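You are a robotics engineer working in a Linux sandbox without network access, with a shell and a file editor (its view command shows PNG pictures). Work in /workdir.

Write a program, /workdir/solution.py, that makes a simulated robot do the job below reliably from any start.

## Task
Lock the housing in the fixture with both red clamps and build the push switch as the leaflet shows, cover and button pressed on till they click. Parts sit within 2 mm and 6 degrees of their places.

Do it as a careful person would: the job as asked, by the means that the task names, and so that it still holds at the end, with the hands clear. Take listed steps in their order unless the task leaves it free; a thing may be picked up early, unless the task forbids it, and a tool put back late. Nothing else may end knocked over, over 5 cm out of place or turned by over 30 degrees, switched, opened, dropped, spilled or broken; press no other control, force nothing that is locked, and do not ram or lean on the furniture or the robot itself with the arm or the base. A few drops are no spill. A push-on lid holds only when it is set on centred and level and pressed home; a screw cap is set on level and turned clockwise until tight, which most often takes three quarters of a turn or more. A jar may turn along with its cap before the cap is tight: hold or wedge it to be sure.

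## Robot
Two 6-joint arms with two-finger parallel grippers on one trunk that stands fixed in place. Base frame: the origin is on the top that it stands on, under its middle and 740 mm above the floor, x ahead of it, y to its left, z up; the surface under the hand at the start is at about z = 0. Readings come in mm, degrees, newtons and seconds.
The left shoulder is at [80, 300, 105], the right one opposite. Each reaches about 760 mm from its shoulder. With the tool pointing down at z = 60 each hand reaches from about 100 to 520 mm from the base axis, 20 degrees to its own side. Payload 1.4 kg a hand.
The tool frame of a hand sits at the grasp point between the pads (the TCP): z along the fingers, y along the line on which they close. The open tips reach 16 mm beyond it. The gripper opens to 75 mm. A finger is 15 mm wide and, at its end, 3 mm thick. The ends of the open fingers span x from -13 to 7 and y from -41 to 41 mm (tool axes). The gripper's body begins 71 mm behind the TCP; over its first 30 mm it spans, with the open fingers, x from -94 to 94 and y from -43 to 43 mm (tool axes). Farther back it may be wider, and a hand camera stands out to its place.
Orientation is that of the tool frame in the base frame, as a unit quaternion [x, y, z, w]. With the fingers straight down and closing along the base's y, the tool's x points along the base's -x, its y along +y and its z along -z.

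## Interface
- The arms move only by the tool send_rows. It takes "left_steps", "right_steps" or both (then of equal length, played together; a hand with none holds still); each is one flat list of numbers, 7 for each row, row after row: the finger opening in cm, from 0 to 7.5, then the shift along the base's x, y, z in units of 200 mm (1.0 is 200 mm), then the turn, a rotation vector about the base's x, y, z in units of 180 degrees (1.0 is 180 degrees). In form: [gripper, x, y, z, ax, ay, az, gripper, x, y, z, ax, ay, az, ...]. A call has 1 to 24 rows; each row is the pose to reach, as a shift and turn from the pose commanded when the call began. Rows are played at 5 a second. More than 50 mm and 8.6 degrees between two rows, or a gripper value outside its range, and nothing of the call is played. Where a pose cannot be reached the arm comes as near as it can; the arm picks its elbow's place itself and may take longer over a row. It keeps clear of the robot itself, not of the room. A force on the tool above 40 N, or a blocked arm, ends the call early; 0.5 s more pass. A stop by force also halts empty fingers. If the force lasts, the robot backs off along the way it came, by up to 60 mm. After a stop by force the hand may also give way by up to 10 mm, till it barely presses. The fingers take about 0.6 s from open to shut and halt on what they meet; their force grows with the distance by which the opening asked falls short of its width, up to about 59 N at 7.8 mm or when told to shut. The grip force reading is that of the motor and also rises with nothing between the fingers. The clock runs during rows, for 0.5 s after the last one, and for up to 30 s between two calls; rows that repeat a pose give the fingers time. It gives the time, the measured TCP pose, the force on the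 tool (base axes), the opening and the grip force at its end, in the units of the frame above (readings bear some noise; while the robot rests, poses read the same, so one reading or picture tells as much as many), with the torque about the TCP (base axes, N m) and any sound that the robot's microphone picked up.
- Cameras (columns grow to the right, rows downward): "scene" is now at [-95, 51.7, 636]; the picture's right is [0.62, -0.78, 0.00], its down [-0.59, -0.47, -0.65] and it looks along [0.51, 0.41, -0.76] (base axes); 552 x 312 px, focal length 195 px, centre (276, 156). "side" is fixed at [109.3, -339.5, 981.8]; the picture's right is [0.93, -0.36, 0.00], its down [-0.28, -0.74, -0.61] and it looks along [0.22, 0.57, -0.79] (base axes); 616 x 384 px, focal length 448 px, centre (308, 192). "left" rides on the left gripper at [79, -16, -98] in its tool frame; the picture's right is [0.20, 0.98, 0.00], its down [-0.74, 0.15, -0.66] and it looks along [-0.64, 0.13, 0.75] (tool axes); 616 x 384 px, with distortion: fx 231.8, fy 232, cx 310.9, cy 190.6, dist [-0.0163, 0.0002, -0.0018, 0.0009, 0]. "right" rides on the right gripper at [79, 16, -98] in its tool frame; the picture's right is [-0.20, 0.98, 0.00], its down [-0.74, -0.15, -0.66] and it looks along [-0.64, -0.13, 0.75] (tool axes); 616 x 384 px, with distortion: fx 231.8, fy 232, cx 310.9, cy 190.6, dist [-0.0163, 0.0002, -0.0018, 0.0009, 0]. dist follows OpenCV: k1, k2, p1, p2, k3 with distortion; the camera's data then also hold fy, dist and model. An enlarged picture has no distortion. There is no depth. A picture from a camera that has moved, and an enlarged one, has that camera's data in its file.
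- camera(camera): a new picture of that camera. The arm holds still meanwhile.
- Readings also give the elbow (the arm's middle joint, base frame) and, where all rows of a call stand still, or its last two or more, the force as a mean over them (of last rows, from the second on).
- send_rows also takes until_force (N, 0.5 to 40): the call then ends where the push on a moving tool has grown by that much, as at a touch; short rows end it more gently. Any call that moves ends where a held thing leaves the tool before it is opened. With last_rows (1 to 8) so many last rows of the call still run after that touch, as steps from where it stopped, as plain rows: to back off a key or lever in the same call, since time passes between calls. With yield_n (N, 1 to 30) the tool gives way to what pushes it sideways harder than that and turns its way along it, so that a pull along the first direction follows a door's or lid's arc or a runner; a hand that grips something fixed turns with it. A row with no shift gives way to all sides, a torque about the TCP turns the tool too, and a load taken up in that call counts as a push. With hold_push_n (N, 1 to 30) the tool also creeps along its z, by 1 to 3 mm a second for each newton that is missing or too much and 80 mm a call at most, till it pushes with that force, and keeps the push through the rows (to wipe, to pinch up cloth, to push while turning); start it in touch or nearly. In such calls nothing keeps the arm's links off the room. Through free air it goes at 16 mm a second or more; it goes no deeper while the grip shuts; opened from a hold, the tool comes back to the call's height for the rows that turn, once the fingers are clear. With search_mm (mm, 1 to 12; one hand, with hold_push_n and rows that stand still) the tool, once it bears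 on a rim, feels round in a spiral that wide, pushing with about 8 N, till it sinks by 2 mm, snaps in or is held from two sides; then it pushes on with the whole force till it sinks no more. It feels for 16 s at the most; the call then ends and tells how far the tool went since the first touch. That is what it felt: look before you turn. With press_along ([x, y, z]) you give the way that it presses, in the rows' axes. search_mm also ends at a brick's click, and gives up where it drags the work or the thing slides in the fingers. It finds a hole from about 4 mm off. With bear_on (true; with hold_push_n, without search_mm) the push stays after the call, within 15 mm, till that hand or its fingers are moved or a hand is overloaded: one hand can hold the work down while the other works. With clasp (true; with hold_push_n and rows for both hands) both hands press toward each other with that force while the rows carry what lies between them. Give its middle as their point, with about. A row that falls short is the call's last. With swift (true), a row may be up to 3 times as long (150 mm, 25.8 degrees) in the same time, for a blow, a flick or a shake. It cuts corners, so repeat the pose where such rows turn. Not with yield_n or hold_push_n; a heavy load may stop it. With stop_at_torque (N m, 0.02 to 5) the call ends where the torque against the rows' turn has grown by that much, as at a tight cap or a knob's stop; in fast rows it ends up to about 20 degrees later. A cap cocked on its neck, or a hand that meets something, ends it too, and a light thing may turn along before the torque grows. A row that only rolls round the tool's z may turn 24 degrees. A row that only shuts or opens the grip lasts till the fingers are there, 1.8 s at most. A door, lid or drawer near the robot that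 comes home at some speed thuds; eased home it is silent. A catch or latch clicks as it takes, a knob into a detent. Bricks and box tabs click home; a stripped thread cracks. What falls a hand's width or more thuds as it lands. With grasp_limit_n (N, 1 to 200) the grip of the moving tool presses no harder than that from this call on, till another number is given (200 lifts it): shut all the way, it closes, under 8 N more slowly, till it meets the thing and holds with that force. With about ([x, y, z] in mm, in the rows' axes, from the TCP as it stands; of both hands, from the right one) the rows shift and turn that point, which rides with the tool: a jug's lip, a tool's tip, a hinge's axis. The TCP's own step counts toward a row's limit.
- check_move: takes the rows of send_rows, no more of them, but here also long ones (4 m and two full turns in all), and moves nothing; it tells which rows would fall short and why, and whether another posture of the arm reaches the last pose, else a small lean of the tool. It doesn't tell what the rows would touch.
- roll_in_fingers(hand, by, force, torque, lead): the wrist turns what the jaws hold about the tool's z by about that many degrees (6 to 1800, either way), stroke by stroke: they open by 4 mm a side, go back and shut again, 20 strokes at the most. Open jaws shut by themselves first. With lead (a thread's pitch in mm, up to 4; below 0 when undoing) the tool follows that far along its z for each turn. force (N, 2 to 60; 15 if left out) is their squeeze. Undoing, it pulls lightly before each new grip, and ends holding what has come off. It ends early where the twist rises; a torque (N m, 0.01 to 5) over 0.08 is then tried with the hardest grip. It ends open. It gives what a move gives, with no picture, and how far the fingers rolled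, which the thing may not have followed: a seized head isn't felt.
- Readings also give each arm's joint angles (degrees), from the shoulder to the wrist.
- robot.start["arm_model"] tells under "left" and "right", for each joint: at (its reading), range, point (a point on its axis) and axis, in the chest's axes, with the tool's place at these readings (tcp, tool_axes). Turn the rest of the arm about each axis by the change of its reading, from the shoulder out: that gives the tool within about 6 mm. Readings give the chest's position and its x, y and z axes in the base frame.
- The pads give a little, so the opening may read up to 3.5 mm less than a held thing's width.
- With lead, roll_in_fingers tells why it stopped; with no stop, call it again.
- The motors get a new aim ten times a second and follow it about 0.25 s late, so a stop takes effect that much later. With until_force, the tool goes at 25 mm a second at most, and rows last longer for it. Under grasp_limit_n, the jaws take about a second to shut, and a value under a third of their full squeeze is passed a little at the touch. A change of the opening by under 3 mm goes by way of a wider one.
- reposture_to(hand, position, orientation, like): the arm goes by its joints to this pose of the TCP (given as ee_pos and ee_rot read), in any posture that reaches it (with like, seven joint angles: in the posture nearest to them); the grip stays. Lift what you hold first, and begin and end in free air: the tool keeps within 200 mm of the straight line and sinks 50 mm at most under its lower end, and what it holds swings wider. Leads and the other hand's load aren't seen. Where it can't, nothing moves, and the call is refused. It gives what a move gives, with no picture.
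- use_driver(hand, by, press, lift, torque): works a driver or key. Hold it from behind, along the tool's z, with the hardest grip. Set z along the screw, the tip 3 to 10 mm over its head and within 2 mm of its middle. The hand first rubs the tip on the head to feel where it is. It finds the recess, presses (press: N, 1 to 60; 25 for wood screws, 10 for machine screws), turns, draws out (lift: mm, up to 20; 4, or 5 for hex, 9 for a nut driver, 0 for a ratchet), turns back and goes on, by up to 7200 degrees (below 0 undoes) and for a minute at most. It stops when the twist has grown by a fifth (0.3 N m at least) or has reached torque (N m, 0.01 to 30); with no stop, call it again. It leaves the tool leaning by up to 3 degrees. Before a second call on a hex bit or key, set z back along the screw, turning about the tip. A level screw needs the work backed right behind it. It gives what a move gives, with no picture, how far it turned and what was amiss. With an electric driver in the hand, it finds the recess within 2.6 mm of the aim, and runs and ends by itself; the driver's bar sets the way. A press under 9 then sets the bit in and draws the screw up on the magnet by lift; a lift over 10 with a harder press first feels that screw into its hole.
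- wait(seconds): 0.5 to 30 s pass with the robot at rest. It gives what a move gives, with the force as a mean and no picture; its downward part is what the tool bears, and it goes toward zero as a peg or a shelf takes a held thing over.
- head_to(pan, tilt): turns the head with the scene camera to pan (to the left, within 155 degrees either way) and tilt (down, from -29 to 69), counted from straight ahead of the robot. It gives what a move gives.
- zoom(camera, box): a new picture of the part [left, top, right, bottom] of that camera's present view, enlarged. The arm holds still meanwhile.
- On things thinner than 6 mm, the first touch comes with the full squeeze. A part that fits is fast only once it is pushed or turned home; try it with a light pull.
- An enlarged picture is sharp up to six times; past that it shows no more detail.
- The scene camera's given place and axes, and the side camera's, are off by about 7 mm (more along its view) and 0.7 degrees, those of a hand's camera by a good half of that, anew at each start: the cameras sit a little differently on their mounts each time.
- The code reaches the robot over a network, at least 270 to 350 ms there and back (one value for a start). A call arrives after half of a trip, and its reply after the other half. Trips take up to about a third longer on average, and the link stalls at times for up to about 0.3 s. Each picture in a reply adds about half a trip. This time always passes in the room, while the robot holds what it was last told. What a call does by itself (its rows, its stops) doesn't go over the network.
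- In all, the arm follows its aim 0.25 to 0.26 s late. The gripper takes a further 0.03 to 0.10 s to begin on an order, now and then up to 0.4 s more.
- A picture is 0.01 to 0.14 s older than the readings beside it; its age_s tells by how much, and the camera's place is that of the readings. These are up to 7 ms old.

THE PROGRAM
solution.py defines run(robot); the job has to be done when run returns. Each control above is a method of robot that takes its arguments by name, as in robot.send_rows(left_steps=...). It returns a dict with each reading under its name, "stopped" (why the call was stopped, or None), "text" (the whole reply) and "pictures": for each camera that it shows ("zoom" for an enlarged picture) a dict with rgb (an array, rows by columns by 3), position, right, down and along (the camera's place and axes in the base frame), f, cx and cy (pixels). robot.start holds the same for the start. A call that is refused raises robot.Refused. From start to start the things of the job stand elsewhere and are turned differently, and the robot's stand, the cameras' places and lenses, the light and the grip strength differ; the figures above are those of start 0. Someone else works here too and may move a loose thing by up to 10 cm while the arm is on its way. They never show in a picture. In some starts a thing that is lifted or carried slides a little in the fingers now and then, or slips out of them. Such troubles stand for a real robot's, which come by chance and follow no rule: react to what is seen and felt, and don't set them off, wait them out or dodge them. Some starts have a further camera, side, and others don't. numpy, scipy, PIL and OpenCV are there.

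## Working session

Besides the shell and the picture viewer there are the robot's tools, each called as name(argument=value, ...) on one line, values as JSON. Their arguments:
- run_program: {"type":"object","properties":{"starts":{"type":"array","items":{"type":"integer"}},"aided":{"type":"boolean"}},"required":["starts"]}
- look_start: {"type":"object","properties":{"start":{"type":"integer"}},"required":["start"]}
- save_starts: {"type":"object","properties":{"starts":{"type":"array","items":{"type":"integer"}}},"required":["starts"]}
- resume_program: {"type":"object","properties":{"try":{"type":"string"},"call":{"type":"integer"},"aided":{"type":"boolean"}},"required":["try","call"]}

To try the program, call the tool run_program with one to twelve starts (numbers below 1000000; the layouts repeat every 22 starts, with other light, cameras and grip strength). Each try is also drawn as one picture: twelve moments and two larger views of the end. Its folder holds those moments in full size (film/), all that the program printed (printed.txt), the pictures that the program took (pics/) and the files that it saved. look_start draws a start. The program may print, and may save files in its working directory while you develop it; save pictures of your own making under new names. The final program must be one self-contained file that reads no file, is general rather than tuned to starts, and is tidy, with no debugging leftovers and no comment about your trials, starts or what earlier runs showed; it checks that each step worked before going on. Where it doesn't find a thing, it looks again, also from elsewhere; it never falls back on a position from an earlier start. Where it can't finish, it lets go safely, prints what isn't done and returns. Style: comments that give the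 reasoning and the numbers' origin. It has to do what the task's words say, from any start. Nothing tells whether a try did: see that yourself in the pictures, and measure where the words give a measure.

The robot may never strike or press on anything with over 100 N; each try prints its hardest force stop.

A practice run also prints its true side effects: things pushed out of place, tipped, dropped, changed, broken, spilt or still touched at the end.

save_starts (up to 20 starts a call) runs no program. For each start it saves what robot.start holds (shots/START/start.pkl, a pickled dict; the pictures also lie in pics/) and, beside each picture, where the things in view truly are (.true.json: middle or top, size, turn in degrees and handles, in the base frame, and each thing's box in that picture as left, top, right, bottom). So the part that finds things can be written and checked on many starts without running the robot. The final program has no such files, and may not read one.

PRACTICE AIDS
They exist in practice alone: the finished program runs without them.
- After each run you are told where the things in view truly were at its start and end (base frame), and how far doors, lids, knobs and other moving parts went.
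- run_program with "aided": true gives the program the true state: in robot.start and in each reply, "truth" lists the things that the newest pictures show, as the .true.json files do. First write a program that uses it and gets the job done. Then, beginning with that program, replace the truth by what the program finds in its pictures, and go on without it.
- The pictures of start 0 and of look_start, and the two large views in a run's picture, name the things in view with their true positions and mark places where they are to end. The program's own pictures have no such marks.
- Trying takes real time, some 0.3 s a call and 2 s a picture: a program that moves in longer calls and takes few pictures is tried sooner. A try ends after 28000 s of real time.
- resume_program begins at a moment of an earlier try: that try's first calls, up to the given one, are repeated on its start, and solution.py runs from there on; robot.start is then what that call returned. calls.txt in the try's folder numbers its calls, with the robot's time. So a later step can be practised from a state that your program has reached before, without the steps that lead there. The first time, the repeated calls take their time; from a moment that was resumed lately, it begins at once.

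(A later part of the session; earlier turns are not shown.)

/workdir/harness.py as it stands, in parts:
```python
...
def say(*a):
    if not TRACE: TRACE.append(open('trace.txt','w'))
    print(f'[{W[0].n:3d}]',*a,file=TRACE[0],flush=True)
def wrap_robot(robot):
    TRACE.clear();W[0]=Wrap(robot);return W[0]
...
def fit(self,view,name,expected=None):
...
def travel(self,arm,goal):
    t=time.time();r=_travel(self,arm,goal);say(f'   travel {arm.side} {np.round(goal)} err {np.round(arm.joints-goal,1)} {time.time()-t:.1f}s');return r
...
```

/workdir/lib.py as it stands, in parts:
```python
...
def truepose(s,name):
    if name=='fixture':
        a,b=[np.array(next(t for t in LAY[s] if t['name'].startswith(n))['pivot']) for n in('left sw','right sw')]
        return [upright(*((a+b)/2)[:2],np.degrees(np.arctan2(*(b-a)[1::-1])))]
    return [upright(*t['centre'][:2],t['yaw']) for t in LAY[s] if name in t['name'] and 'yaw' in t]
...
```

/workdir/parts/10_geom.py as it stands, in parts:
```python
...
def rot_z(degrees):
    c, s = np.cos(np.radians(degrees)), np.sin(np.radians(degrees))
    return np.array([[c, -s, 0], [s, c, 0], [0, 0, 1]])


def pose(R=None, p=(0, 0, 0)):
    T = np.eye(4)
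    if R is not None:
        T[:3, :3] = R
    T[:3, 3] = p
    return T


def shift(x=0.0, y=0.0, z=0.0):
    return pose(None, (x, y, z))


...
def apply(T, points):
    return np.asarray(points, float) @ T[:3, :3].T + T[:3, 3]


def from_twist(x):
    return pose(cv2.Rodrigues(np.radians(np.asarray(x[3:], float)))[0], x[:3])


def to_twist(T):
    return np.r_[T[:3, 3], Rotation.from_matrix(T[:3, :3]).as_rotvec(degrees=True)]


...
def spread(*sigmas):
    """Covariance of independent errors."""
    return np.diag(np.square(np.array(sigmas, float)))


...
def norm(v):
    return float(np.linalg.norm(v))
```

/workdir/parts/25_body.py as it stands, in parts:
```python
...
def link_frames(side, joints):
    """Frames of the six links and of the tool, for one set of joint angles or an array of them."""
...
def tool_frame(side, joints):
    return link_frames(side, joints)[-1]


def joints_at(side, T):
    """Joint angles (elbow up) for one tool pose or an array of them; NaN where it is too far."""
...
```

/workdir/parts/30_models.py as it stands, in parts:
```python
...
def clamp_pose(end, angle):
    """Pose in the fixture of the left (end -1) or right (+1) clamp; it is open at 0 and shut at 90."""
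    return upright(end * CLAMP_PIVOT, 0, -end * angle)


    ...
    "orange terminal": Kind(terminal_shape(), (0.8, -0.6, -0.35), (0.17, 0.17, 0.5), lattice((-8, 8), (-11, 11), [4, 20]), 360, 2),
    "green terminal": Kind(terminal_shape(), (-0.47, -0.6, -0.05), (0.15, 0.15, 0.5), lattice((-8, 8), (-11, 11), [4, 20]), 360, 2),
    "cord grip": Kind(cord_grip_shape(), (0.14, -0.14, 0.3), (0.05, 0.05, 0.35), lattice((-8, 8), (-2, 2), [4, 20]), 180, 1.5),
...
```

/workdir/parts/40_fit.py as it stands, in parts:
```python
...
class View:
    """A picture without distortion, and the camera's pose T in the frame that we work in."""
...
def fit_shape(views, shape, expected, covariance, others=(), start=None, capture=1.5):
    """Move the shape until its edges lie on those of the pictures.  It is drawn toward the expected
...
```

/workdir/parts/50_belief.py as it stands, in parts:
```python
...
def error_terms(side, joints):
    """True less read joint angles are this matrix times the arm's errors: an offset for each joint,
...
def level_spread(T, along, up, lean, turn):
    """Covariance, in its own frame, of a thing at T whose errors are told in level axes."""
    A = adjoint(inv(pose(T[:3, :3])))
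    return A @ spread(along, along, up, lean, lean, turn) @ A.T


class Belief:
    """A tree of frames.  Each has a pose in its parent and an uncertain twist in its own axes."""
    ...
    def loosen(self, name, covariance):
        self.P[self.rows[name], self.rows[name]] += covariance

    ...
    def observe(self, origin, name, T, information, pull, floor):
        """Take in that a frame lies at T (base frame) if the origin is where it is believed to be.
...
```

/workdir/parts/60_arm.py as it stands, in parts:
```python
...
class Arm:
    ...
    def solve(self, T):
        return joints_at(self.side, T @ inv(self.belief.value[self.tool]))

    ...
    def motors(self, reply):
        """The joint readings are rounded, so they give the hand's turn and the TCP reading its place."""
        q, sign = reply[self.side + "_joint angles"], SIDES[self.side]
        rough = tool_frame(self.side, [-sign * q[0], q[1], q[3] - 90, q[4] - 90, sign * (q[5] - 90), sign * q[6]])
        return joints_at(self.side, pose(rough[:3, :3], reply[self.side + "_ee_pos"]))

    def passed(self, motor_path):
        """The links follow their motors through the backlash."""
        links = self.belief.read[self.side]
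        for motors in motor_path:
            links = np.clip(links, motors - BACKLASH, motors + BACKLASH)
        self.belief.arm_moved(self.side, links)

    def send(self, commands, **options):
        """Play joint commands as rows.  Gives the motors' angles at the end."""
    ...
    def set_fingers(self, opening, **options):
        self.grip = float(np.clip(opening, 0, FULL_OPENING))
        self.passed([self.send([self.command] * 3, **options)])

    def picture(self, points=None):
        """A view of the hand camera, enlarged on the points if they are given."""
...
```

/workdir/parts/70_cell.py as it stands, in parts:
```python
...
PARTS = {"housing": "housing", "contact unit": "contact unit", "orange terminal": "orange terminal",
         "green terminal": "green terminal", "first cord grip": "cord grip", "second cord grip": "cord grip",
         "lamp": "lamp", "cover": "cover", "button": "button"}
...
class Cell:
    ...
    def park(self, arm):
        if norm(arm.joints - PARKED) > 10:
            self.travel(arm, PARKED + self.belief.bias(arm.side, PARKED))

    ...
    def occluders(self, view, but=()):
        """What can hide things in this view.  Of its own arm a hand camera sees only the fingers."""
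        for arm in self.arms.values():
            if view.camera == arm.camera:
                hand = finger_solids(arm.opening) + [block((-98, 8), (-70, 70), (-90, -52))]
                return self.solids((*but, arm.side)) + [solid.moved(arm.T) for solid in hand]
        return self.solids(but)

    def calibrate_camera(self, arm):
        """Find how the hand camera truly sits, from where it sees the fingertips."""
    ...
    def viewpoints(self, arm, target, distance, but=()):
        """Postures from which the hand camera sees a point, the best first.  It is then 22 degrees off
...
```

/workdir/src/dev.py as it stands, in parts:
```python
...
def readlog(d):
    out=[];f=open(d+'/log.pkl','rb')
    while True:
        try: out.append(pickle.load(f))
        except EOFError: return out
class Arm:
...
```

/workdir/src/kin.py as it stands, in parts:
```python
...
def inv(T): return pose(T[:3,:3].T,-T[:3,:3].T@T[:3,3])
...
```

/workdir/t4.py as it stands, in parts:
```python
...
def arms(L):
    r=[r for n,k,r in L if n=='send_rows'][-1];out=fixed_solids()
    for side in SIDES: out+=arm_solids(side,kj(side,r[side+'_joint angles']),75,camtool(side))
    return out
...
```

```bash
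cd /workdir; cut -c1-200 runs/014_start13/trace.txt
```

```text
[  2] cal True (-5.9 1.4 3.2 | 0.1 0.0 -0.1) tool (0.0 0.0 0.0 | 0.0 0.0 0.0)
[  5] cal True (-1.5 -0.4 -0.7 | -0.0 0.1 -0.0) tool (0.0 -0.0 -0.0 | 0.0 0.0 0.0)
[  8]    travel right [ -0. -44.  37. -30.  -0.  -0.] err [ 0.3 -1.2 -0.1  0.4 -0.4 -0.2] 2.7s
[ 10]    travel left [-10.  15. -14.  -6.  -0.  24.] err [-0.1 -0.3 -0.   0.1  0.1  0. ] 3.1s
[ 11]    fit fixture sup 0.63 mer 0.58 L2762 f302 off (4.2 -17.2 -1.3 | -5.0 -2.7 1.6) sig 32.1 5.3 1.1s
[ 11]    fit left clamp sup 0.55 mer 0.55 L332 f302 off (-0.4 0.1 0.2 | -0.0 0.0 1.6) sig 1.0 2.0 0.5s
[ 11]    fit right clamp sup 0.95 mer 0.94 L147 f302 off (-0.1 -0.3 -0.2 | 0.1 -0.0 -0.4) sig 0.9 2.0 0.3s
[ 11] fixture (401.8 202.2 0.0 | -0.0 0.0 -134.4) cal [-0.95 -0.7   0.73 -5.18 -0.57  0.12 -0.06  0.1  -0.25 -0.01] lag [-0.37 -0.82 -0.65 -0.55 -0.8  -0.77  0.49  1.17  0.67  0.44  0.71  0.76]
[ 12]    travel left [-35. -58.  76. -82.  18. -82.] err [-0.5  0.  -0.1  0.1  0.8  0.3] 7.3s
[ 13]    fit fixture sup 0.68 mer 0.66 L2512 f287 off (6.0 -1.6 -7.4 | -0.4 -1.8 -1.6) sig 14.3 2.2 1.1s
[ 13]    fit left clamp sup 0.50 mer 0.50 L356 f287 off (0.1 -0.0 -0.3 | -0.0 0.0 -0.2) sig 0.7 1.1 0.1s
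[ 13]    fit right clamp sup 0.42 mer 0.39 L292 f287 off (-0.8 0.3 -0.3 | -0.0 -0.4 -0.1) sig 0.7 0.6 0.1s
[ 13] fixture (400.4 201.9 0.0 | -0.1 0.0 -136.0) cal [-1.13 -1.58  1.04 -5.25 -0.25 -1.32  0.05  0.07 -0.55 -0.73] lag [ 0.16 -0.87 -0.65 -0.7  -0.8  -1.08  0.49  1.17  0.82  0.44 -0.04  0.76]
[ 15]    travel left [-42. -67.  44. -24.  20. 107.] err [ 0.8 -0.9  0.5 -0.4 -1.  -9.4] 8.2s
[ 16]    fit fixture sup 0.53 mer 0.43 L3289 f466 off (-0.6 -17.2 -10.2 | -3.2 -0.1 1.2) sig 5.4 1.0 1.0s
[ 16]    fit left clamp sup 0.27 mer 0.24 L279 f466 off (6.0 3.4 -8.6 | -0.9 -0.8 -0.9) sig 5.9 1.1 0.6s
[ 16]    fit right clamp sup 0.55 mer 0.47 L328 f466 off (-3.0 -13.2 -12.1 | -2.1 -0.1 1.2) sig 5.2 1.1 0.5s
[ 16] fixture (401.9 201.4 -0.0 | -0.0 -0.0 -136.0) cal [-1.16 -1.38 -1.94 -5.5  -0.23 -1.31  0.04  0.68 -1.92 -0.2 ] lag [-0.59  0.01 -0.65 -0.7  -0.8  -1.08  0.49  1.17  0.31  0.88  0.97  2.5 ]
[ 18]    travel left [-19.  -6.   1. -15.   1. -87.] err [ 0.   0.7  0.3  0.2 -0.1 -0.5] 8.0s
[ 19]    fit fixture sup 0.59 mer 0.56 L4074 f444 off (-3.2 1.1 1.6 | -0.4 0.5 0.0) sig 3.2 0.7 1.0s
[ 19]    fit left clamp sup 0.64 mer 0.63 L572 f444 off (-0.1 0.0 -0.1 | 0.1 0.1 -0.9) sig 0.6 0.6 0.1s
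[ 19]    fit right clamp sup 0.46 mer 0.46 L268 f444 off (-0.0 0.2 0.1 | -0.1 -0.1 0.2) sig 0.6 0.5 0.1s
[ 19] fixture (402.0 201.4 -0.0 | -0.0 -0.0 -136.0) cal [-1.   -1.64 -1.53 -5.45 -0.46 -1.27  0.07  0.64 -2.01 -0.24] lag [-0.59  0.01 -0.93 -0.7  -0.68 -0.61  0.49  0.46  0.31  0.75  0.97  2.5 ]
[ 20]    travel left [  1. -57.  74. -81. -16.  22.] err [ 0.5  0.5 -0.8  0.8 -0.4  1.4] 5.3s
[ 21]    fit fixture sup 0.64 mer 0.59 L3152 f408 off (-2.9 2.5 1.7 | 1.1 0.9 -0.8) sig 2.7 0.8 1.5s
[ 21]    fit left clamp sup 0.57 mer 0.56 L389 f408 off (0.3 0.5 -0.1 | -0.2 0.1 -0.2) sig 0.6 0.4 0.1s
[ 21]    fit right clamp sup 0.50 mer 0.49 L678 f408 off (-0.2 0.2 -0.4 | 0.2 -0.0 0.3) sig 0.6 0.5 0.1s
[ 21] fixture (403.1 202.1 -0.1 | 0.0 0.0 -136.1) cal [-1.02 -1.19 -2.47 -5.25 -0.36 -1.23  0.07  0.72 -1.75 -0.28] lag [-0.59 -0.54 -0.93 -1.44 -0.24 -0.61 -0.06  0.46  1.11  0.75  0.97  1.07]
[ 22]    travel left [ 14. -62.  41. -25. -23. -51.] err [ 0.1  0.3  0.2 -0.1  0.1 -0.4] 5.8s
[ 23]    fit fixture sup 0.55 mer 0.45 L3555 f491 off (-7.3 2.9 8.5 | 0.8 0.6 0.2) sig 3.6 0.7 1.1s
[ 23]    fit left clamp sup 0.44 mer 0.38 L336 f491 off (0.7 0.8 -0.5 | -0.1 0.4 -0.1) sig 0.6 0.4 0.1s
[ 23]    fit right clamp sup 0.54 mer 0.54 L337 f491 off (0.0 0.0 0.0 | -0.0 -0.0 -0.1) sig 0.6 0.4 0.1s
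[ 23] fixture (401.3 202.7 0.0 | 0.0 0.1 -136.3) cal [-1.24 -1.84 -0.3  -5.47 -0.11 -1.17  0.1   0.38 -1.09  0.18] lag [-0.59 -0.87 -0.93 -1.44 -0.36 -0.26 -0.17  0.46  0.93  0.86  0.97  1.07]
[ 23] true (385.5 208.5 0.0 | -0.0 -0.0 -135.0)
[ 24]    travel left [-19.  -9.  36. -33.   1. -48.] err [-0.5  0.  -0.  -0.8  0.3  0.9] 4.1s
[ 25]    fit housing sup 0.59 mer 0.55 L4160 f434 off (-1.5 -18.8 -3.6 | -0.0 0.4 -0.8) sig 11.8 2.2 0.9s
[ 25] housing (275.3 271.1 -0.2 | 0.0 0.0 78.3) (261.0 273.0 0.0 | 0.0 0.0 79.0)
[ 27]    settle (-1.2 2.7 0.3 | 0.0 0.0 0.0) -> (0.2 0.0 -0.0 | 0.2 0.2 0.1) in 2
[ 34]    settle (3.5 -2.4 4.6 | 0.2 0.2 0.1) -> (0.0 -0.2 0.0 | -0.4 -0.4 -0.2) in 7
[ 36]    settle (-2.6 -1.8 -6.0 | -0.4 -0.4 -0.2) -> (0.1 0.1 0.3 | -0.2 -0.1 -0.2) in 2
[ 43]    settle (1.2 0.4 11.3 | -0.2 -0.1 -0.2) -> (-0.3 2.2 -0.6 | 0.0 0.2 -0.5) in 7
[ 44]    travel left [ 15.  39. -23. -36.   2. -55.] err [ 0.4 -0.1 -0.1 -0.2  0.7 -0.3] 3.9s
[ 45]    fit contact unit sup 0.64 mer 0.62 L934 f531 off (-14.0 -19.1 -1.9 | 0.2 -0.0 -0.9) sig 12.9 2.2 0.7s
[ 45] contact unit (534.4 459.9 -0.0 | 0.0 -0.0 77.9) (513.0 465.0 0.0 | 0.0 0.0 78.0)
[ 50]    settle (-2.3 1.7 1.0 | 0.0 0.0 0.0) -> (0.3 0.1 -0.3 | -0.0 0.0 -0.2) in 5
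[ 57]    settle (4.6 -1.7 3.7 | -0.0 0.0 -0.2) -> (-0.7 2.1 -2.4 | -0.1 -0.2 -0.1) in 7
[ 64]    settle (-2.8 1.1 -8.7 | -0.1 -0.2 -0.1) -> (0.4 -1.5 2.1 | 0.5 0.3 -0.2) in 7
[ 71]    settle (2.2 -3.6 12.9 | 0.5 0.3 -0.2) -> (-0.7 0.1 -0.5 | -0.1 -0.1 -0.2) in 7
[ 72]    travel left [  7.  33. -10. -57.   4. -85.] err [-0.1  0.5 -1.3  0.7 -0.8  0.5] 2.2s
[ 73]    fit orange terminal sup 0.82 mer 0.78 L863 f637 off (18.0 -16.9 -1.7 | 0.1 -0.4 -0.4) sig 12.7 2.2 0.7s
[ 73] orange terminal (651.3 436.3 -0.1 | 0.0 -0.0 54.7) (632.0 439.0 0.0 | 0.0 0.0 55.0)
[ 80]    settle (-0.7 2.4 1.7 | 0.0 0.0 0.0) -> (0.8 -5.1 0.5 | 0.6 -0.0 -0.3) in 7
[ 87]    settle (3.4 -10.0 3.1 | 0.6 -0.0 -0.3) -> (-0.4 2.2 -2.0 | -0.4 -0.3 -0.3) in 7
[ 94]    settle (-3.2 4.2 -7.8 | -0.4 -0.3 -0.3) -> (0.5 1.7 -1.4 | -0.4 0.1 -0.5) in 7
[ 97]    settle (1.4 -3.5 8.3 | -0.4 0.1 -0.5) -> (0.1 0.1 0.4 | 0.2 0.1 -0.4) in 3
[ 97] CHECKPOINT a call 97
```

```bash
cd /workdir; ls runs/014_start13; sed -n 12,17p runs/014_start13/calls.txt | cut -c1-250; python - <<'E'
from lib import *
from kin import joints as kj
L=readlog('runs/009_start0')
cmd=np.array([k['cmd'] for n,k,r in L if n=='note']);moves=[r for n,k,r in L if n=='send_rows'][2:62]
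A=np.array([kj('left',r['left_joint angles']) for r in moves])
for i in range(0,44): print(cmd[i]-cmd[0],A[i]-cmd[0])
E
```

```text
calls.txt
cp_a.pkl
film
film.png
fits
pics
printed.txt
solution.py
trace.txt
12 23.1 s send_rows
13 23.4 s zoom
14 31.1 s send_rows
15 33.1 s send_rows
16 33.5 s zoom
17 41.7 s send_rows
[0. 0. 0. 0. 0. 0.] [ 0.2  -1.21  1.24  0.56 -0.13  0.34]
[ 0.14 -0.35 -0.12 -0.17  0.5   0.49] [ 0.1  -1.21  0.84  0.56 -0.03  0.44]
[ 0.4  -0.69 -0.3  -0.71  0.92  0.77] [ 0.3  -1.21  0.74 -0.24  0.17  0.44]
[ 0.62 -0.99 -0.63 -1.34  1.15  1.25] [ 0.4  -1.31  0.64 -0.94  0.47  0.44]
[ 0.47 -1.18 -1.   -1.92  1.39  1.12] [ 0.3  -1.31 -0.06 -1.34  0.97  0.84]
[ 0.36 -1.85 -0.68 -1.76  1.87  0.46] [ 0.3  -1.31 -0.16 -1.34  0.97  0.74]
[ 0.03 -2.22 -0.13 -1.36  1.45 -0.11] [ 0.1  -1.31  0.04 -1.34  1.07  0.54]
[-0.3  -2.9  -0.02 -0.74  2.14 -0.78] [ 0.1  -2.21 -0.06 -1.24  1.27 -0.26]
[-0.59 -2.25  0.24 -0.32  1.78 -1.44] [-0.3  -2.11  0.34 -1.14  1.27 -0.86]
[-0.31 -1.84  0.9  -0.46  1.17 -1.3 ] [-0.2  -2.11  0.94 -1.14  1.17 -0.96]
[ 0.   -1.6   1.07 -0.73  0.72 -0.87] [ 0.   -2.11  1.04 -1.14  1.07 -0.96]
[ 0.34 -1.28  1.5  -1.19  0.11 -0.68] [ 0.1  -2.11  1.04 -1.24  0.67 -0.86]
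[ 0.4  -0.96  1.36 -1.68 -0.15 -0.16] [ 0.1  -1.31  1.04 -1.24  0.37 -0.56]
[ 0.59 -0.28  0.79 -1.39 -0.42  0.46] [ 0.1  -1.31  1.04 -1.24  0.27  0.04]
[ 0.91  0.31  0.29 -0.72 -1.07  1.  ] [ 0.4  -0.31  1.04 -1.14 -0.43  0.54]
[ 0.74  0.96 -0.15 -0.27 -1.29  1.42] [ 0.4   0.29  0.34 -0.44 -0.83  0.84]
[ 0.39  0.5  -0.44 -0.06 -0.78  1.64] [ 0.3   0.29  0.14 -0.14 -0.73  1.14]
[ 0.29  0.17 -0.58 -0.59 -0.63  1.97] [ 0.3   0.29  0.04 -0.24 -0.73  1.14]
[ 0.22  0.03 -1.2  -1.07 -0.23  2.17] [ 0.2   0.29 -0.76 -0.24 -0.63  1.74]
[ 0.14 -0.42 -1.42 -1.66  0.16  1.48] [ 0.2   0.19 -1.06 -1.14 -0.63  1.64]
[-0.11 -1.07 -1.56 -1.06  0.49  1.18] [ 0.1   0.19 -1.16 -1.04 -0.03  1.64]
[-0.37 -1.64 -2.14 -0.76  1.07  1.42] [ 0.   -0.11 -1.56 -0.94  0.37  1.64]
[-0.64 -2.25 -1.95 -1.29  1.66  0.73] [-0.3  -0.71 -1.66 -0.94  0.97  1.14]
[-0.97 -2.64 -1.33 -1.81  1.38  0.17] [-0.5  -1.31 -1.66 -1.34  0.87  0.74]
[-1.14 -2.19 -1.16 -1.15  0.87 -0.42] [-0.7  -1.21 -1.46 -1.34  0.87  0.24]
[-1.35 -1.6  -1.86 -0.84  0.67 -0.76] [-1.   -1.21 -1.46 -1.14  0.87 -0.06]
[-1.25 -0.98 -1.42 -0.45  0.03 -0.91] [-1.   -1.21 -1.46 -1.04  0.77 -0.16]
[-0.91 -0.76 -1.01 -0.33 -0.17 -1.54] [-0.9  -1.21 -1.46 -0.84  0.37 -0.96]
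[-0.65 -0.27 -0.55 -0.19  0.08 -1.99] [-0.7  -1.21 -1.26 -0.74  0.37 -1.56]
[-0.56  0.01 -0.02  0.45  0.38 -2.23] [-0.7  -1.01 -0.36 -0.44  0.47 -1.76]
[-0.33  0.23  0.67  0.62  0.01 -1.89] [-0.6  -0.91  0.44 -0.14  0.37 -1.76]
[-0.13  0.58  0.79  0.83  0.68 -1.7 ] [-0.4  -0.31  0.54  0.06  0.47 -1.76]
[ 0.17  1.14  1.31  1.48  1.27 -1.49] [-0.2  -0.11  1.44  0.46  0.87 -1.66]
[ 0.25  1.04  1.6   2.18  1.53 -0.89] [ 0.   -0.11  1.74  1.06  0.87 -1.66]
[ 0.6   0.43  2.17  2.81  2.01 -0.58] [ 0.4  -0.11  1.94  1.96  1.17 -1.46]
[ 0.85 -0.12  2.34  3.29  1.66 -0.11] [ 0.5  -0.11  2.04  2.56  1.17 -1.06]
[ 0.97 -0.64  2.85  3.07  0.98  0.4 ] [ 0.6  -0.11  2.24  2.56  1.07 -0.26]
[ 0.7  -1.25  2.35  2.75  0.54  0.83] [ 0.6  -0.11  2.24  2.56  1.07  0.14]
[ 0.6  -1.73  1.77  2.28  0.32  0.66] [ 0.4  -0.21  1.74  2.56  0.87  0.24]
[ 0.53 -2.29  1.18  2.62  0.04  0.4 ] [ 0.4  -0.71  1.44  2.66  0.57  0.24]
[ 0.31 -2.62  0.71  3.08 -0.26  0.12] [ 0.5  -1.51  1.44  2.66  0.17  0.14]
[ 0.13 -3.23  0.56  2.45 -0.93 -0.14] [ 0.3  -1.51  0.94  2.66 -0.43  0.24]
[ 0.36 -2.82 -0.04  1.96 -1.17 -0.8 ] [ 0.4  -1.61  0.84  2.16 -0.73 -0.16]
[ 0.45 -2.71 -0.4   1.4  -1.64 -1.1 ] [ 0.3  -1.61  0.34  2.06 -1.03 -0.36]
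```

```bash
cd /workdir
cat > solution.py <<'E'
import sys;sys.path.insert(0,'/workdir')
from harness import *
KEY={'contact unit':'contact','orange terminal':'orange','green terminal':'green','first cord grip':'cord','second cord grip':'cord'}
def run(robot):
    r=wrap_robot(robot);S=13;cell=Cell(r);B=cell.belief;rng=np.random.default_rng(0)
    for name in ['fixture','leaflet']:
        T=truepose(S,KEY.get(name,name))[0];B.put(name,T,level_spread(T,.3,.2,.05,.1));cell.known.add(name)
    for name,end in CLAMPS.items(): B.put(name,clamp_pose(end,0),spread(.3,.3,.3,.1,.1,2),'fixture');cell.known.add(name)
    arm=cell.arms['left'];cell.calibrate_camera(arm);mount=B.value[arm.camera].copy();arm.set_fingers(75)
    cell.park(cell.arms['right']);used=[];D=[]
    V=np.concatenate([cell.viewpoints(arm,apply(cell.pose('fixture'),(0,0,60)),d,['fixture',*CLAMPS])[:90] for d in (170,240)])
    pick=[V[0]]
    for i in range(35): pick.append(V[np.argmax(np.linalg.norm((V[:,None]-np.array(pick))*[2,1,1,1,2,.5],axis=2).min(1))])
    a=pick.pop(0)
    while pick:
        try:
            cell.travel(arm,a);m0=arm.motors(r.last);m=arm.send([arm.command]*3);arm.passed([m])
            B.loosen(arm.tool,spread(5,5,5,1,1,1));v=arm.picture();f=cell.fit(v,'fixture')
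            f=fit_shape([v],KINDS['fixture'].shape,f.T,spread(20,20,20,5,5,5),cell.occluders(v,['fixture']),capture=2)
            D.append(dict(m0=m0,m=m,links=B.read['left'],cmd=arm.command,given=v.given,rel=inv(v.T)@f.T,info=f.information,sup=f.support))
            if f.support>.5: B.observe(v.camera,'fixture',f.T,f.information,f.pull,FIT_FLOOR)
        except Setback as e: say(e)
        a=pick.pop(int(np.argmin(np.linalg.norm(np.array(pick)-a,axis=1))))
    a0=arm.solve(cell.pose('fixture')@shift(z=150)@pose(rot_z(90)@DOWN));cell.travel(arm,a0);c0=arm.command.copy();E=[]
    for i in range(170):
        amp=(.5,1,2,3)[i%4];n=(1,2,4,8)[i//4%4]
        c=np.clip(arm.command+rng.uniform(-1,1,6)*amp*np.array([.6,1.3,1,1,1,1])*1.3-.3*(arm.command-c0),c0-3.5,c0+3.5)
        d=c-arm.command;n=max(n,int(np.abs(d).sum()/6)+1)
        m=arm.send(list(np.linspace(arm.command,c,n+1)[1:])+[c]*2);E.append((n,c,m))
    pickle.dump((D,E,arm.mount,mount),open('data.pkl','wb'))
E
```

```text
(no output)
```

run_program(starts=[13,0])

```text
start 13: the program crashed; ended at 195 s after 111 calls; force stops 0; side effects: none; picture: runs/015_start13/film.png
truly, at the start (base frame, mm): long switch housing middle [261.0, 273.0, 11.0], turned 79.0 degrees; orange mains terminal middle [632.0, 439.0, 13.0], turned 55.0 degrees; green load terminal middle [445.0, 64.0, 13.0], turned -176.0 degrees; contact unit middle [513.0, 465.0, 20.0], turned 78.0 degrees; cord grip middle [335.0, 57.0, 12.0], turned 49.0 degrees; cord grip middle [257.0, 42.0, 12.0], turned -114.0 degrees; pilot lamp middle [652.0, 258.0, 16.0], turned -75.0 degrees; switch cover middle [276.0, -102.0, 10.0], turned -123.0 degrees; button cap middle [229.0, 75.0, 8.0], turned 125.0 degrees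; left swing clamp middle [442.0, 270.0, 83.0], turned to 0.0 degrees (shut 90.0, open 0.0); right swing clamp middle [324.0, 152.0, 83.0], turned to 0.0 degrees (shut 90.0, open 0.0); leaflet middle [582.0, -25.0, 133.0], turned -134.0 degrees
truly, at the end (base frame, mm): long switch housing middle [261.0, 273.0, 11.0], turned 79.0 degrees; orange mains terminal middle [632.0, 439.0, 13.0], turned 55.0 degrees; green load terminal middle [445.0, 64.0, 13.0], turned -176.0 degrees; contact unit middle [513.0, 465.0, 20.0], turned 78.0 degrees; cord grip middle [335.0, 57.0, 12.0], turned 49.0 degrees; cord grip middle [257.0, 42.0, 12.0], turned -114.0 degrees; pilot lamp middle [652.0, 258.0, 16.0], turned -75.0 degrees; switch cover middle [276.0, -102.0, 10.0], turned -123.0 degrees; button cap middle [229.0, 75.0, 8.0], turned 125.0 degrees; right swing clamp middle [324.0, 152.0, 83.0], turned to 0.0 degrees (shut 90.0, open 0.0); left swing clamp middle [442.0, 270.0, 83.0], turned to 0.0 degrees (shut 90.0, open 0.0); leaflet middle [582.0, -25.0, 133.0], turned -134.0 degrees
truly, parts that move: left swing clamp turns from 90 (shut) to 0 (open) degrees: 0 at the start, 0 to 0 on the way, 0 at the end; right swing clamp turns from 90 (shut) to 0 (open) degrees: 0 at the start, 0 to 0 on the way, 0 at the end
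Traceback (most recent call last):
  File "solution.py", line 24, in run
    a0=arm.solve(cell.pose('fixture')@shift(z=150)@pose(rot_z(90)@DOWN));cell.travel(arm,a0);c0=arm.command.copy();E=[]
                                                                         ~~~~~~~~~~~^^^^^^^^
  File "/workdir/harness.py", line 46, in travel
    t=time.time();r=_travel(self,arm,goal);say(f'   travel {arm.side} {np.round(goal)} err {np.round(arm.joints-goal,1)} {time.time()-t:.1f}s');return r
                    ~~~~~~~^^^^^^^^^^^^^^^
  File "/workdir/parts/70_cell.py", line 122, in travel
    return arm.follow(nodes[route[1:]], stride=25 if arm.held else 35)
           ~~~~~~~~~~^^^^^^^^^^^^^^^^^^^^^^^^^^^^^^^^^^^^^^^^^^^^^^^^^
  File "/workdir/parts/60_arm.py", line 101, in follow
    motors = self.send(commands[1:] + commands[-1:] * 2)
  File "/workdir/parts/60_arm.py", line 72, in send
    raise Setback(f"the {self.side} arm stopped: {reply['stopped'] or 'out of reach'}")
lib.Setback: the left arm stopped: out of reach

start 0: the program crashed; ended at 209 s after 120 calls; force stops 0; side effects: none; picture: runs/015_start0/film.png
truly, at the start (base frame, mm): long switch housing middle [477.0, 576.0, 11.0], turned 173.0 degrees; orange mains terminal middle [598.0, 337.0, 13.0], turned 164.0 degrees; green load terminal middle [214.0, -23.0, 13.0], turned -57.0 degrees; contact unit middle [488.0, 197.0, 20.0], turned -150.0 degrees; cord grip middle [415.0, 125.0, 12.0], turned 173.0 degrees; cord grip middle [215.0, 177.0, 12.0], turned -44.0 degrees; pilot lamp middle [683.0, 332.0, 16.0], turned 21.0 degrees; switch cover middle [207.0, 296.0, 10.0], turned -114.0 degrees; button cap middle [203.0, 67.0, 8.0], turned 105.0 degrees; left swing clamp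 middle [442.0, 270.0, 83.0], turned to 0.0 degrees (shut 90.0, open 0.0); right swing clamp middle [324.0, 152.0, 83.0], turned to 0.0 degrees (shut 90.0, open 0.0); leaflet middle [538.0, -27.0, 133.0], turned -136.0 degrees
truly, at the end (base frame, mm): long switch housing middle [477.0, 576.0, 11.0], turned 173.0 degrees; orange mains terminal middle [598.0, 337.0, 13.0], turned 164.0 degrees; green load terminal middle [214.0, -23.0, 13.0], turned -57.0 degrees; contact unit middle [488.0, 197.0, 20.0], turned -150.0 degrees; cord grip middle [415.0, 125.0, 12.0], turned 173.0 degrees; cord grip middle [215.0, 177.0, 12.0], turned -44.0 degrees; pilot lamp middle [683.0, 332.0, 16.0], turned 21.0 degrees; switch cover middle [207.0, 296.0, 10.0], turned -114.0 degrees; button cap middle [203.0, 67.0, 8.0], turned 105.0 degrees; left swing clamp middle [442.0, 270.0, 83.0], turned to 0.0 degrees (shut 90.0, open 0.0); right swing clamp middle [324.0, 152.0, 83.0], turned to 0.0 degrees (shut 90.0, open 0.0); leaflet middle [538.0, -27.0, 133.0], turned -136.0 degrees
truly, parts that move: left swing clamp turns from 90 (shut) to 0 (open) degrees: 0 at the start, 0 to 0 on the way, 0 at the end; right swing clamp turns from 90 (shut) to 0 (open) degrees: 0 at the start, 0 to 0 on the way, 0 at the end
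Traceback (most recent call last):
  File "solution.py", line 29, in run
    m=arm.send(list(np.linspace(arm.command,c,n+1)[1:])+[c]*2);E.append((n,c,m))
  File "/workdir/parts/60_arm.py", line 72, in send
    raise Setback(f"the {self.side} arm stopped: {reply['stopped'] or 'out of reach'}")
lib.Setback: the left arm stopped: out of reach
```

```bash
cd /workdir; grep -v "fit " runs/015_start13/trace.txt | cut -c1-330 | tail -32;  grep "TEXT" runs/015_start0/trace.txt | cut -c1-300; grep "fit " runs/015_start0/trace.txt | cut -c1-120 | head -20
```

```text
[ 22]    travel left [ -3. -28.  54. -75. -10.  22.] err [ 0.1  0.5 -0.4  0.4  0.1 -0.3] 1.6s
[ 25]    travel left [ -9. -46.  52. -57.  -5.  -4.] err [ 0.6 -0.3 -0.2 -0.3 -0.4  0.1] 2.7s
[ 28]    travel left [-20. -27.  50. -73.   3. -27.] err [-0.5  0.1  0.  -0.1  0.4  0.2] 2.7s
[ 31]    travel left [-19. -57.  72. -79.   3. -28.] err [-0.2 -0.4  0.5 -0.5 -0.8 -0.2] 2.9s
[ 34]    travel left [-30. -57.  73. -81.  13. -54.] err [-0.2  0.  -0.4  0.5  0.3  0.4] 2.8s
[ 37]    travel left [-26. -80.  71. -56.   9. -56.] err [ 1.2 -0.  -0.1  0.4 -0.2 -1. ] 2.2s
[ 40]    travel left [-17. -58.  48. -41.   1. -59.] err [-0.7  0.1  0.1 -0.3  0.7  0.3] 2.8s
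[ 43]    travel left [  8. -63.  41. -25. -18. -76.] err [-0.8  0.4 -0.1 -0.1  1.4  1.2] 1.4s
[ 46]    travel left [ -2. -62.  40. -26. -10. -99.] err [ 0.5 -0.1 -0.2  0.1 -0.2 -0.9] 2.6s
[ 49]    travel left [-11. -35.  16. -16.  -3. -94.] err [-0.2  0.5 -0.1  0.8 -0.2  0.2] 2.3s
[ 52]    travel left [-23. -31.  31. -34.   4. -84.] err [ 0.5 -0.5  0.7 -0.5 -0.1 -0.7] 2.5s
[ 55]    travel left [-26. -14.  35. -55.   6. -52.] err [-0.5 -0.2 -0.  -0.1  0.1  0.6] 2.2s
[ 58]    travel left [-15. -29.  29. -34.  -1. -31.] err [ 0.4 -0.6  0.4 -0.3 -1.  -0.3] 2.9s
[ 61]    travel left [ -4. -43.  18.  -9.  -7. -10.] err [ 0.6  0.3 -0.1 -0.1 -0.3 -0.4] 2.2s
[ 64]    travel left [-14.  -9.   1. -12.  -1. -32.] err [-0.  -0.1  0.7 -0.5  0.1  0.2] 3.5s
[ 67]    travel left [-26.  14.   1. -19.   1. -80.] err [-0.1 -0.2 -1.2  0.7  0.  -0. ] 3.2s
[ 70]    travel left [-32. -42.  58. -65.  13. -79.] err [ 0.1  0.  -0.3  0.2 -0.2  0.7] 3.2s
[ 73]    travel left [-10. -40.  69. -94.  -5.  -3.] err [-0.1  0.4 -0.   0.3 -0.6 -0.6] 3.5s
[ 76]    travel left [  3. -57.  75. -81. -17.  22.] err [-0.2 -0.2 -0.1 -0.2  0.4  0.2] 2.6s
[ 79]    travel left [  4. -48.  65. -66. -15.  77.] err [-0.5 -0.1  0.9  0.3  0.4  0.1] 2.8s
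[ 82]    travel left [ -1. -31.  45. -48.  -8.  78.] err [-0.2 -0.1  0.1 -0.3  0.2  0.4] 2.9s
[ 85]    travel left [ -6. -66.  55. -38.  -8.  83.] err [-0.2 -0.  -0.   0.4  0.   0. ] 2.5s
[ 88]    travel left [-17. -72.  46. -24.   1.  61.] err [ 1.4  0.2 -0.6 -0.1 -1.2 -1.5] 2.7s
[ 91]    travel left [-16. -43.  24. -15.   0.  60.] err [-1.3  0.9  0.1 -0.2  2.5  0.4] 2.2s
[ 94]    travel left [-13. -17.   9. -12.  -1.  87.] err [ 0.1 -0.7  0.6  0.   0.4 -0.8] 3.3s
[ 97]    travel left [ -4.   6.  10. -21.  -1.  79.] err [ 0.  -0.  -1.5 -0.9  0.   1.6] 2.0s
[100]   TEXT send_rows None left hand out of reach, approached as far as the arm can: row 5 (row 5: joint 4 at its end (1 is at the shoulder); short by 4.0 mm and 1.0 degrees)
[100] the left arm stopped: out of reach
[102]    travel left [-30. -42.  17.  -9.   8. 102.] err [ 1.1 -0.2 -0.  -1.  -2.2 -0.7] 3.2s
[105]    travel left [-41. -70.  45. -22.  19. 107.] err [ 3.3 -0.2  0.2  0.9 -3.1 -2.9] 2.5s
[108]    travel left [  8. -70.  45. -23. -18.  14.] err [-2.4 -0.1 -0.1 -0.2  2.4  2.5] 4.0s
[111]   TEXT send_rows None left hand out of reach, approached as far as the arm can: row 11 (row 11: joint 4 at its end (1 is at the shoulder); short by 10.0 mm and 3.0 degrees)
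[120]   TEXT send_rows None left hand out of reach, approached as far as the arm can: row 2 (row 2: joint 4 at its end (1 is at the shoulder); short by 11.0 mm and 1.0 degrees)
[  9]    fit fixture sup 0.63 mer 0.62 L2638 f232 off (3.0 5.5 3.6 | 1.8 -1.6 -0.4) sig 30.0 5.3 1.0s
[ 12]    fit fixture sup 0.62 mer 0.61 L2566 f232 off (0.0 2.3 1.5 | 1.1 0.1 -0.5) sig 11.3 2.1 1.0s
[ 15]    fit fixture sup 0.62 mer 0.61 L1797 f232 off (1.5 1.4 3.9 | -0.0 -0.8 -0.6) sig 12.7 2.1 0.9s
[ 18]    fit fixture sup 0.67 mer 0.67 L1767 f232 off (0.3 0.6 0.1 | 0.3 -0.1 0.0) sig 11.1 2.0 0.8s
[ 21]    fit fixture sup 0.68 mer 0.68 L2162 f232 off (0.2 -0.5 0.4 | 1.0 0.1 -0.1) sig 9.9 1.9 0.7s
[ 24]    fit fixture sup 0.64 mer 0.63 L1618 f232 off (0.3 2.3 2.6 | -0.6 -0.2 -0.2) sig 12.0 1.9 0.8s
[ 27]    fit fixture sup 0.68 mer 0.68 L2024 f232 off (-0.4 -0.1 2.9 | -0.0 0.2 -0.1) sig 11.8 2.0 0.9s
[ 30]    fit fixture sup 0.70 mer 0.70 L2181 f232 off (1.2 -3.2 0.3 | -0.3 -0.1 -0.2) sig 10.1 1.9 0.8s
[ 33]    fit fixture sup 0.70 mer 0.70 L1969 f232 off (-0.3 -2.1 -0.6 | -0.0 0.5 -0.0) sig 9.4 1.8 0.7s
[ 36]    fit fixture sup 0.64 mer 0.64 L1471 f232 off (1.2 5.2 0.1 | 0.8 -0.2 -0.2) sig 13.3 2.0 0.9s
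[ 39]    fit fixture sup 0.67 mer 0.65 L1423 f232 off (4.7 -5.6 3.8 | -1.1 -0.5 -0.5) sig 12.0 1.9 0.9s
[ 42]    fit fixture sup 0.63 mer 0.63 L1732 f232 off (0.1 0.5 -1.6 | -0.1 -0.0 -0.2) sig 11.0 1.9 0.9s
[ 45]    fit fixture sup 0.66 mer 0.65 L2633 f232 off (1.4 -3.9 1.6 | 0.0 0.2 -0.1) sig 9.9 1.9 0.9s
[ 48]    fit fixture sup 0.69 mer 0.68 L1894 f232 off (4.7 -6.3 1.4 | -0.2 0.2 -1.1) sig 10.4 1.9 0.9s
[ 51]    fit fixture sup 0.45 mer 0.44 L2340 f232 off (0.9 -7.2 -0.6 | -2.0 -0.0 -0.9) sig 9.6 1.9 0.7s
[ 54]    fit fixture sup 0.57 mer 0.57 L1962 f232 off (2.1 -4.3 1.1 | -0.3 0.0 -0.2) sig 10.3 2.0 0.8s
[ 57]    fit fixture sup 0.62 mer 0.62 L2247 f232 off (1.1 -1.0 -0.6 | -0.1 -0.0 0.0) sig 9.5 1.8 0.9s
[ 60]    fit fixture sup 0.68 mer 0.68 L1886 f232 off (1.1 -2.4 1.6 | -0.3 -0.2 -0.3) sig 10.2 1.9 0.9s
[ 63]    fit fixture sup 0.62 mer 0.62 L2508 f232 off (1.5 -0.4 -0.1 | 0.4 0.1 -0.0) sig 9.6 1.8 1.1s
[ 66]    fit fixture sup 0.64 mer 0.64 L2428 f232 off (-0.6 -0.1 -0.7 | -0.1 0.1 0.3) sig 10.0 1.8 1.0s
```

```bash
cd /workdir; ls runs/015_start0/pics | head -8; ls runs/015_start0/fits | head -4; cat > cal1.py <<'E'
from lib import *
from PIL import Image
from kin import camtool
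def load(d):
    out=[];F=truepose(0,'fixture')[0]
    for f in sorted(glob.glob(d+'/fits/*_fixture.pkl')):
        n=f.split('/')[-1][:3];k=pickle.load(open(f,'rb'))
        j=json.load(open(glob.glob(f'{d}/pics/{n}_left.json')[0]));v=View({**j,'rgb':np.array(Image.open(f'{d}/pics/{n}_left.png'))});v.T=k['T']
        fit=fit_shape([v],KINDS['fixture'].shape,k['fit'],spread(20,20,20,5,5,5),k['others'],capture=2)
        out.append(dict(given=v.given,rel=inv(v.T)@fit.T,info=fit.information,sup=fit.support))
    s=json.load(open(glob.glob(f'{d}/pics/000_left.json')[0]))
    return out
pickle.dump({s:load(f'runs/015_start{s}') for s in (0,13)},open('v/cal1.pkl','wb'))
E
python cal1.py
```

```text
000_left.json
000_left.png
000_right.json
000_right.png
000_scene.json
000_scene.png
000_side.json
000_side.png
009.jpg
009_fixture.pkl
012.jpg
012_fixture.pklTraceback (most recent call last):
  File "/workdir/cal1.py", line 13, in <module>
    pickle.dump({s:load(f'runs/015_start{s}') for s in (0,13)},open('v/cal1.pkl','wb'))
                   ~~~~^^^^^^^^^^^^^^^^^^^^^^
  File "/workdir/cal1.py", line 8, in load
    j=json.load(open(glob.glob(f'{d}/pics/{n}_left.json')[0]));v=View({**j,'rgb':np.array(Image.open(f'{d}/pics/{n}_left.png'))});v.T=k['T']
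                     ~~~~~~~~~~~~~~~~~~~~~~~~~~~~~~~~~~~~^^^
IndexError: list index out of range
```

```bash
cd /workdir; ls runs/015_start0/pics | sed -n 9,16p; ls runs/015_start0/pics | wc -l;  ls runs/015_start0/fits/*.pkl | wc -l; cat runs/015_start0/pics/000_left.json
```

```text
002_zoom.json
002_zoom.png
011_left.json
011_left.png
015_left.json
015_left.png
019_left.json
019_left.png
80
35
{"position": [321.1, 278.9, 221.4], "right": [-0.2095, 0.9778, -0.0072], "down": [0.7465, 0.1646, 0.6448], "along": [0.6317, 0.1297, -0.7644], "f": 231.8, "cx": 310.9, "cy": 190.6, "fy": 232.0, "dist": [-0.0163, 0.0002, -0.0018, 0.0009, 0], "model": "radial", "age_s": 0.025}
```

```bash
cd /workdir; python - <<'E'
s=open('cal1.py').read()
s=s.replace("for f in sorted(glob.glob(d+'/fits/*_fixture.pkl')):\n        n=f.split('/')[-1][:3];","for f,g in zip(sorted(glob.glob(d+'/fits/*_fixture.pkl')),sorted(glob.glob(d+'/pics/*_left.json'))[1:]):\n        n=g.split('/')[-1][:3];")
open('cal1.py','w').write(s)
E
python cal1.py; cat > cal2.py <<'E'
from lib import *
from scipy.optimize import least_squares
DD=pickle.load(open('v/cal1.pkl','rb'));F=truepose(0,'fixture')[0]
for s,D in DD.items():
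    st=pickle.load(open(f'shots/{s}/start.pkl','rb'));arm=Arm(type('R',(),dict(start=st)),'left',Belief())
    D=[d for d in D if d['sup']>.52]
    A=np.array([joints_at('left',d['given']@inv(arm.mount)) for d in D]);tau=error_terms('left',A)
    Ls=[np.linalg.cholesky(np.linalg.inv(np.linalg.inv(d['info'])+FIT_FLOOR)).T for d in D];R=np.radians(A)
    for mode in ('off','sag','sag+scale','sag+harm1','sag+harm2','sag+base','sag+geo'):
        def res(x,raw=False):
            a=A+x[:6]
            if 'sag' in mode: a=a+tau[:,:,6:]@x[12:16]
            e=x[22:]
            if 'scale' in mode: a=a+e[:6]*(R-R.mean(0))
            if 'harm' in mode: k=int(mode[-1]);a=a+e[:6]*np.sin(k*R)+e[6:12]*np.cos(k*R)
            T=tool_frame('left',a)
            if 'base' in mode: T=from_twist(e[:6]*[5,5,5,1,1,1])@T
            if 'geo' in mode:
                fr=link_frames('left',a);T=np.tile(np.eye(4),(len(a),1,1));prev=T.copy()
                for j in range(6): T=T@from_twist(e[6*j:6*j+6]*[2,2,2,.5,.5,.5])@np.linalg.inv(prev)@fr[j];prev=fr[j]
                T=T@np.linalg.inv(prev)@fr[6]
            C=T@arm.mount@from_twist(x[6:12]);G=F@from_twist(x[16:22])
            r=np.array([to_twist(inv(d['rel'])@inv(c)@G) for d,c in zip(D,C)])
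            if raw: return r
            return np.r_[np.concatenate([L@q for L,q in zip(Ls,r)])/2,x[:6]/5,x[6:12]/[5,5,5,.5,.5,.5],x[12:16]/2,x[16:22]/[.5,.5,.3,.05,.05,.2],e/2]
        x=least_squares(res,np.zeros(22+(36 if 'geo' in mode else 12)),loss='soft_l1',max_nfev=12).x;r=res(x,True)
        print(s,mode,'rms',r.std(0),'off',x[:6],'sag',x[12:16],'mount',x[6:12],'e',x[22:34] if '+' in mode and 'geo' not in mode else '')
    print('fit sd',np.mean([np.sqrt(np.diag(np.linalg.inv(d['info']))) for d in D],0),len(D))
E
python cal2.py
```

```text
0 off rms [1.33 1.55 1.39 0.5  0.29 0.32] off [-0.34 -0.18  0.52  1.31  2.05  0.83] sag [ 0.  0.  0. -0.] mount [-0.53 -1.69  1.53 -0.73 -0.12 -0.1 ] e 
0 sag rms [1.78 2.3  1.47 0.65 0.34 0.36] off [-0.32  0.89  0.68  0.49  1.68  0.56] sag [-0.1  -0.04 -0.16 -0.16] mount [-0.27 -0.46  0.67 -0.52 -0.15 -0.14] e 
0 sag+scale rms [1.3  1.62 1.35 0.52 0.31 0.32] off [-0.51 -0.17 -1.13  1.17  2.06  0.97] sag [-0.34  0.27  0.6   0.67] mount [-0.41 -3.63  4.13 -0.6  -0.11 -0.1 ] e [-0.53  2.52  0.1   0.17 -0.67 -0.08  0.    0.    0.    0.    0.    0.  ]
0 sag+harm1 rms [1.59 2.04 1.5  0.71 0.36 0.37] off [-0.17  0.37  0.1  -0.07  0.89  0.41] sag [-0.11  0.11  0.11 -0.02] mount [-0.19 -0.13  0.26 -0.56 -0.19 -0.2 ] e [-0.36 -0.28 -0.06  0.56  0.21 -0.02 -0.28  0.49  0.21  0.23  0.87  0.25]
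0 sag+harm2 rms [1.25 1.59 1.34 0.52 0.33 0.32] off [-0.04 -1.54  1.23  0.46  1.53  0.96] sag [ 0.14 -0.06  0.88  0.49] mount [-0.39 -2.72  3.38 -0.59 -0.1  -0.09] e [-0.11 -0.67 -0.22 -0.17 -0.43 -0.1  -0.47  0.13 -0.07  0.14  0.45  0.02]
0 sag+base rms [1.34 1.43 1.52 0.4  0.31 0.31] off [ 0.5  -0.77  0.1   1.78  2.07  0.74] sag [0.13 0.08 0.33 1.23] mount [-0.71 -0.03  1.02 -0.51 -0.07 -0.05] e [ 0.85 -0.6  -0.84 -0.54 -0.87 -0.95  0.    0.    0.    0.    0.    0.  ]
0 sag+geo rms [1.27 1.28 1.36 0.42 0.3  0.3 ] off [ 0.61 -0.9   0.13  1.47  1.57  0.85] sag [0.12 0.05 0.56 0.11] mount [-0.55  1.06 -0.13 -0.59 -0.08 -0.07] e 
fit sd [0.24 0.27 0.24 0.14 0.14 0.13] 34
13 off rms [3.59 3.2  2.63 0.72 0.36 0.72] off [-0.67 -1.03  1.11 -5.52 -0.52 -0.16] sag [ 0.  0. -0.  0.] mount [-2.14  0.89  2.61  0.28 -1.35  1.29] e 
13 sag rms [4.   2.97 2.91 0.63 0.55 0.76] off [-0.7  -3.29  0.09 -3.69 -0.34  0.47] sag [0.34 0.26 0.22 1.73] mount [-1.32  2.22 -0.43  0.18 -1.23  1.17] e 
13 sag+scale rms [4.08 3.91 2.39 0.95 0.95 0.82] off [-0.52 -0.84 -0.25 -0.83 -0.38 -0.06] sag [ 0.23 -0.16 -0.72  0.11] mount [-0.28  0.06 -0.11 -0.15 -1.21 -0.17] e [ 0.37  0.28  0.11 -0.99 -0.24 -0.27  0.    0.    0.    0.    0.    0.  ]
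13 sag+harm1 rms [4.98 2.3  2.19 0.56 0.62 0.9 ] off [-0.58 -1.71  0.07 -2.46 -0.17  0.5 ] sag [-0.04  0.2   0.55  0.16] mount [-1.48  2.22  0.73  0.01 -1.36  1.05] e [ 1.97  1.91 -1.16 -0.63 -0.28 -0.49  0.15 -0.09  1.2  -2.   -0.13 -0.35]
13 sag+harm2 rms [5.12 2.69 2.21 0.78 0.78 1.06] off [-0.59 -1.15 -0.14 -1.27 -0.16  0.17] sag [ 0.01  0.05 -0.65  0.11] mount [-0.57  0.26  0.04 -0.23 -1.26  0.21] e [ 1.2   0.71 -0.31 -0.08 -0.61 -0.41  0.23  0.12  0.66 -1.38 -0.08 -0.08]
13 sag+base rms [3.89 3.36 2.98 0.82 0.62 0.85] off [-0.55 -0.84 -0.77 -2.97 -0.48 -0.18] sag [ 0.06  0.23 -0.92  0.31] mount [-0.47  0.24 -0.02 -0.18 -1.29  0.36] e [-1.05 -0.32 -0.46  0.11 -0.77  0.49  0.    0.    0.    0.    0.    0.  ]
13 sag+geo rms [4.48 6.41 3.54 0.99 0.71 0.85] off [-0.31 -0.21 -0.18 -0.4  -0.25 -0.05] sag [ 0.29 -0.29 -0.21  0.02] mount [-0.14  0.02 -0.02 -0.17 -0.72 -0.17] e 
fit sd [0.26 0.3  0.27 0.15 0.15 0.14] 30
```

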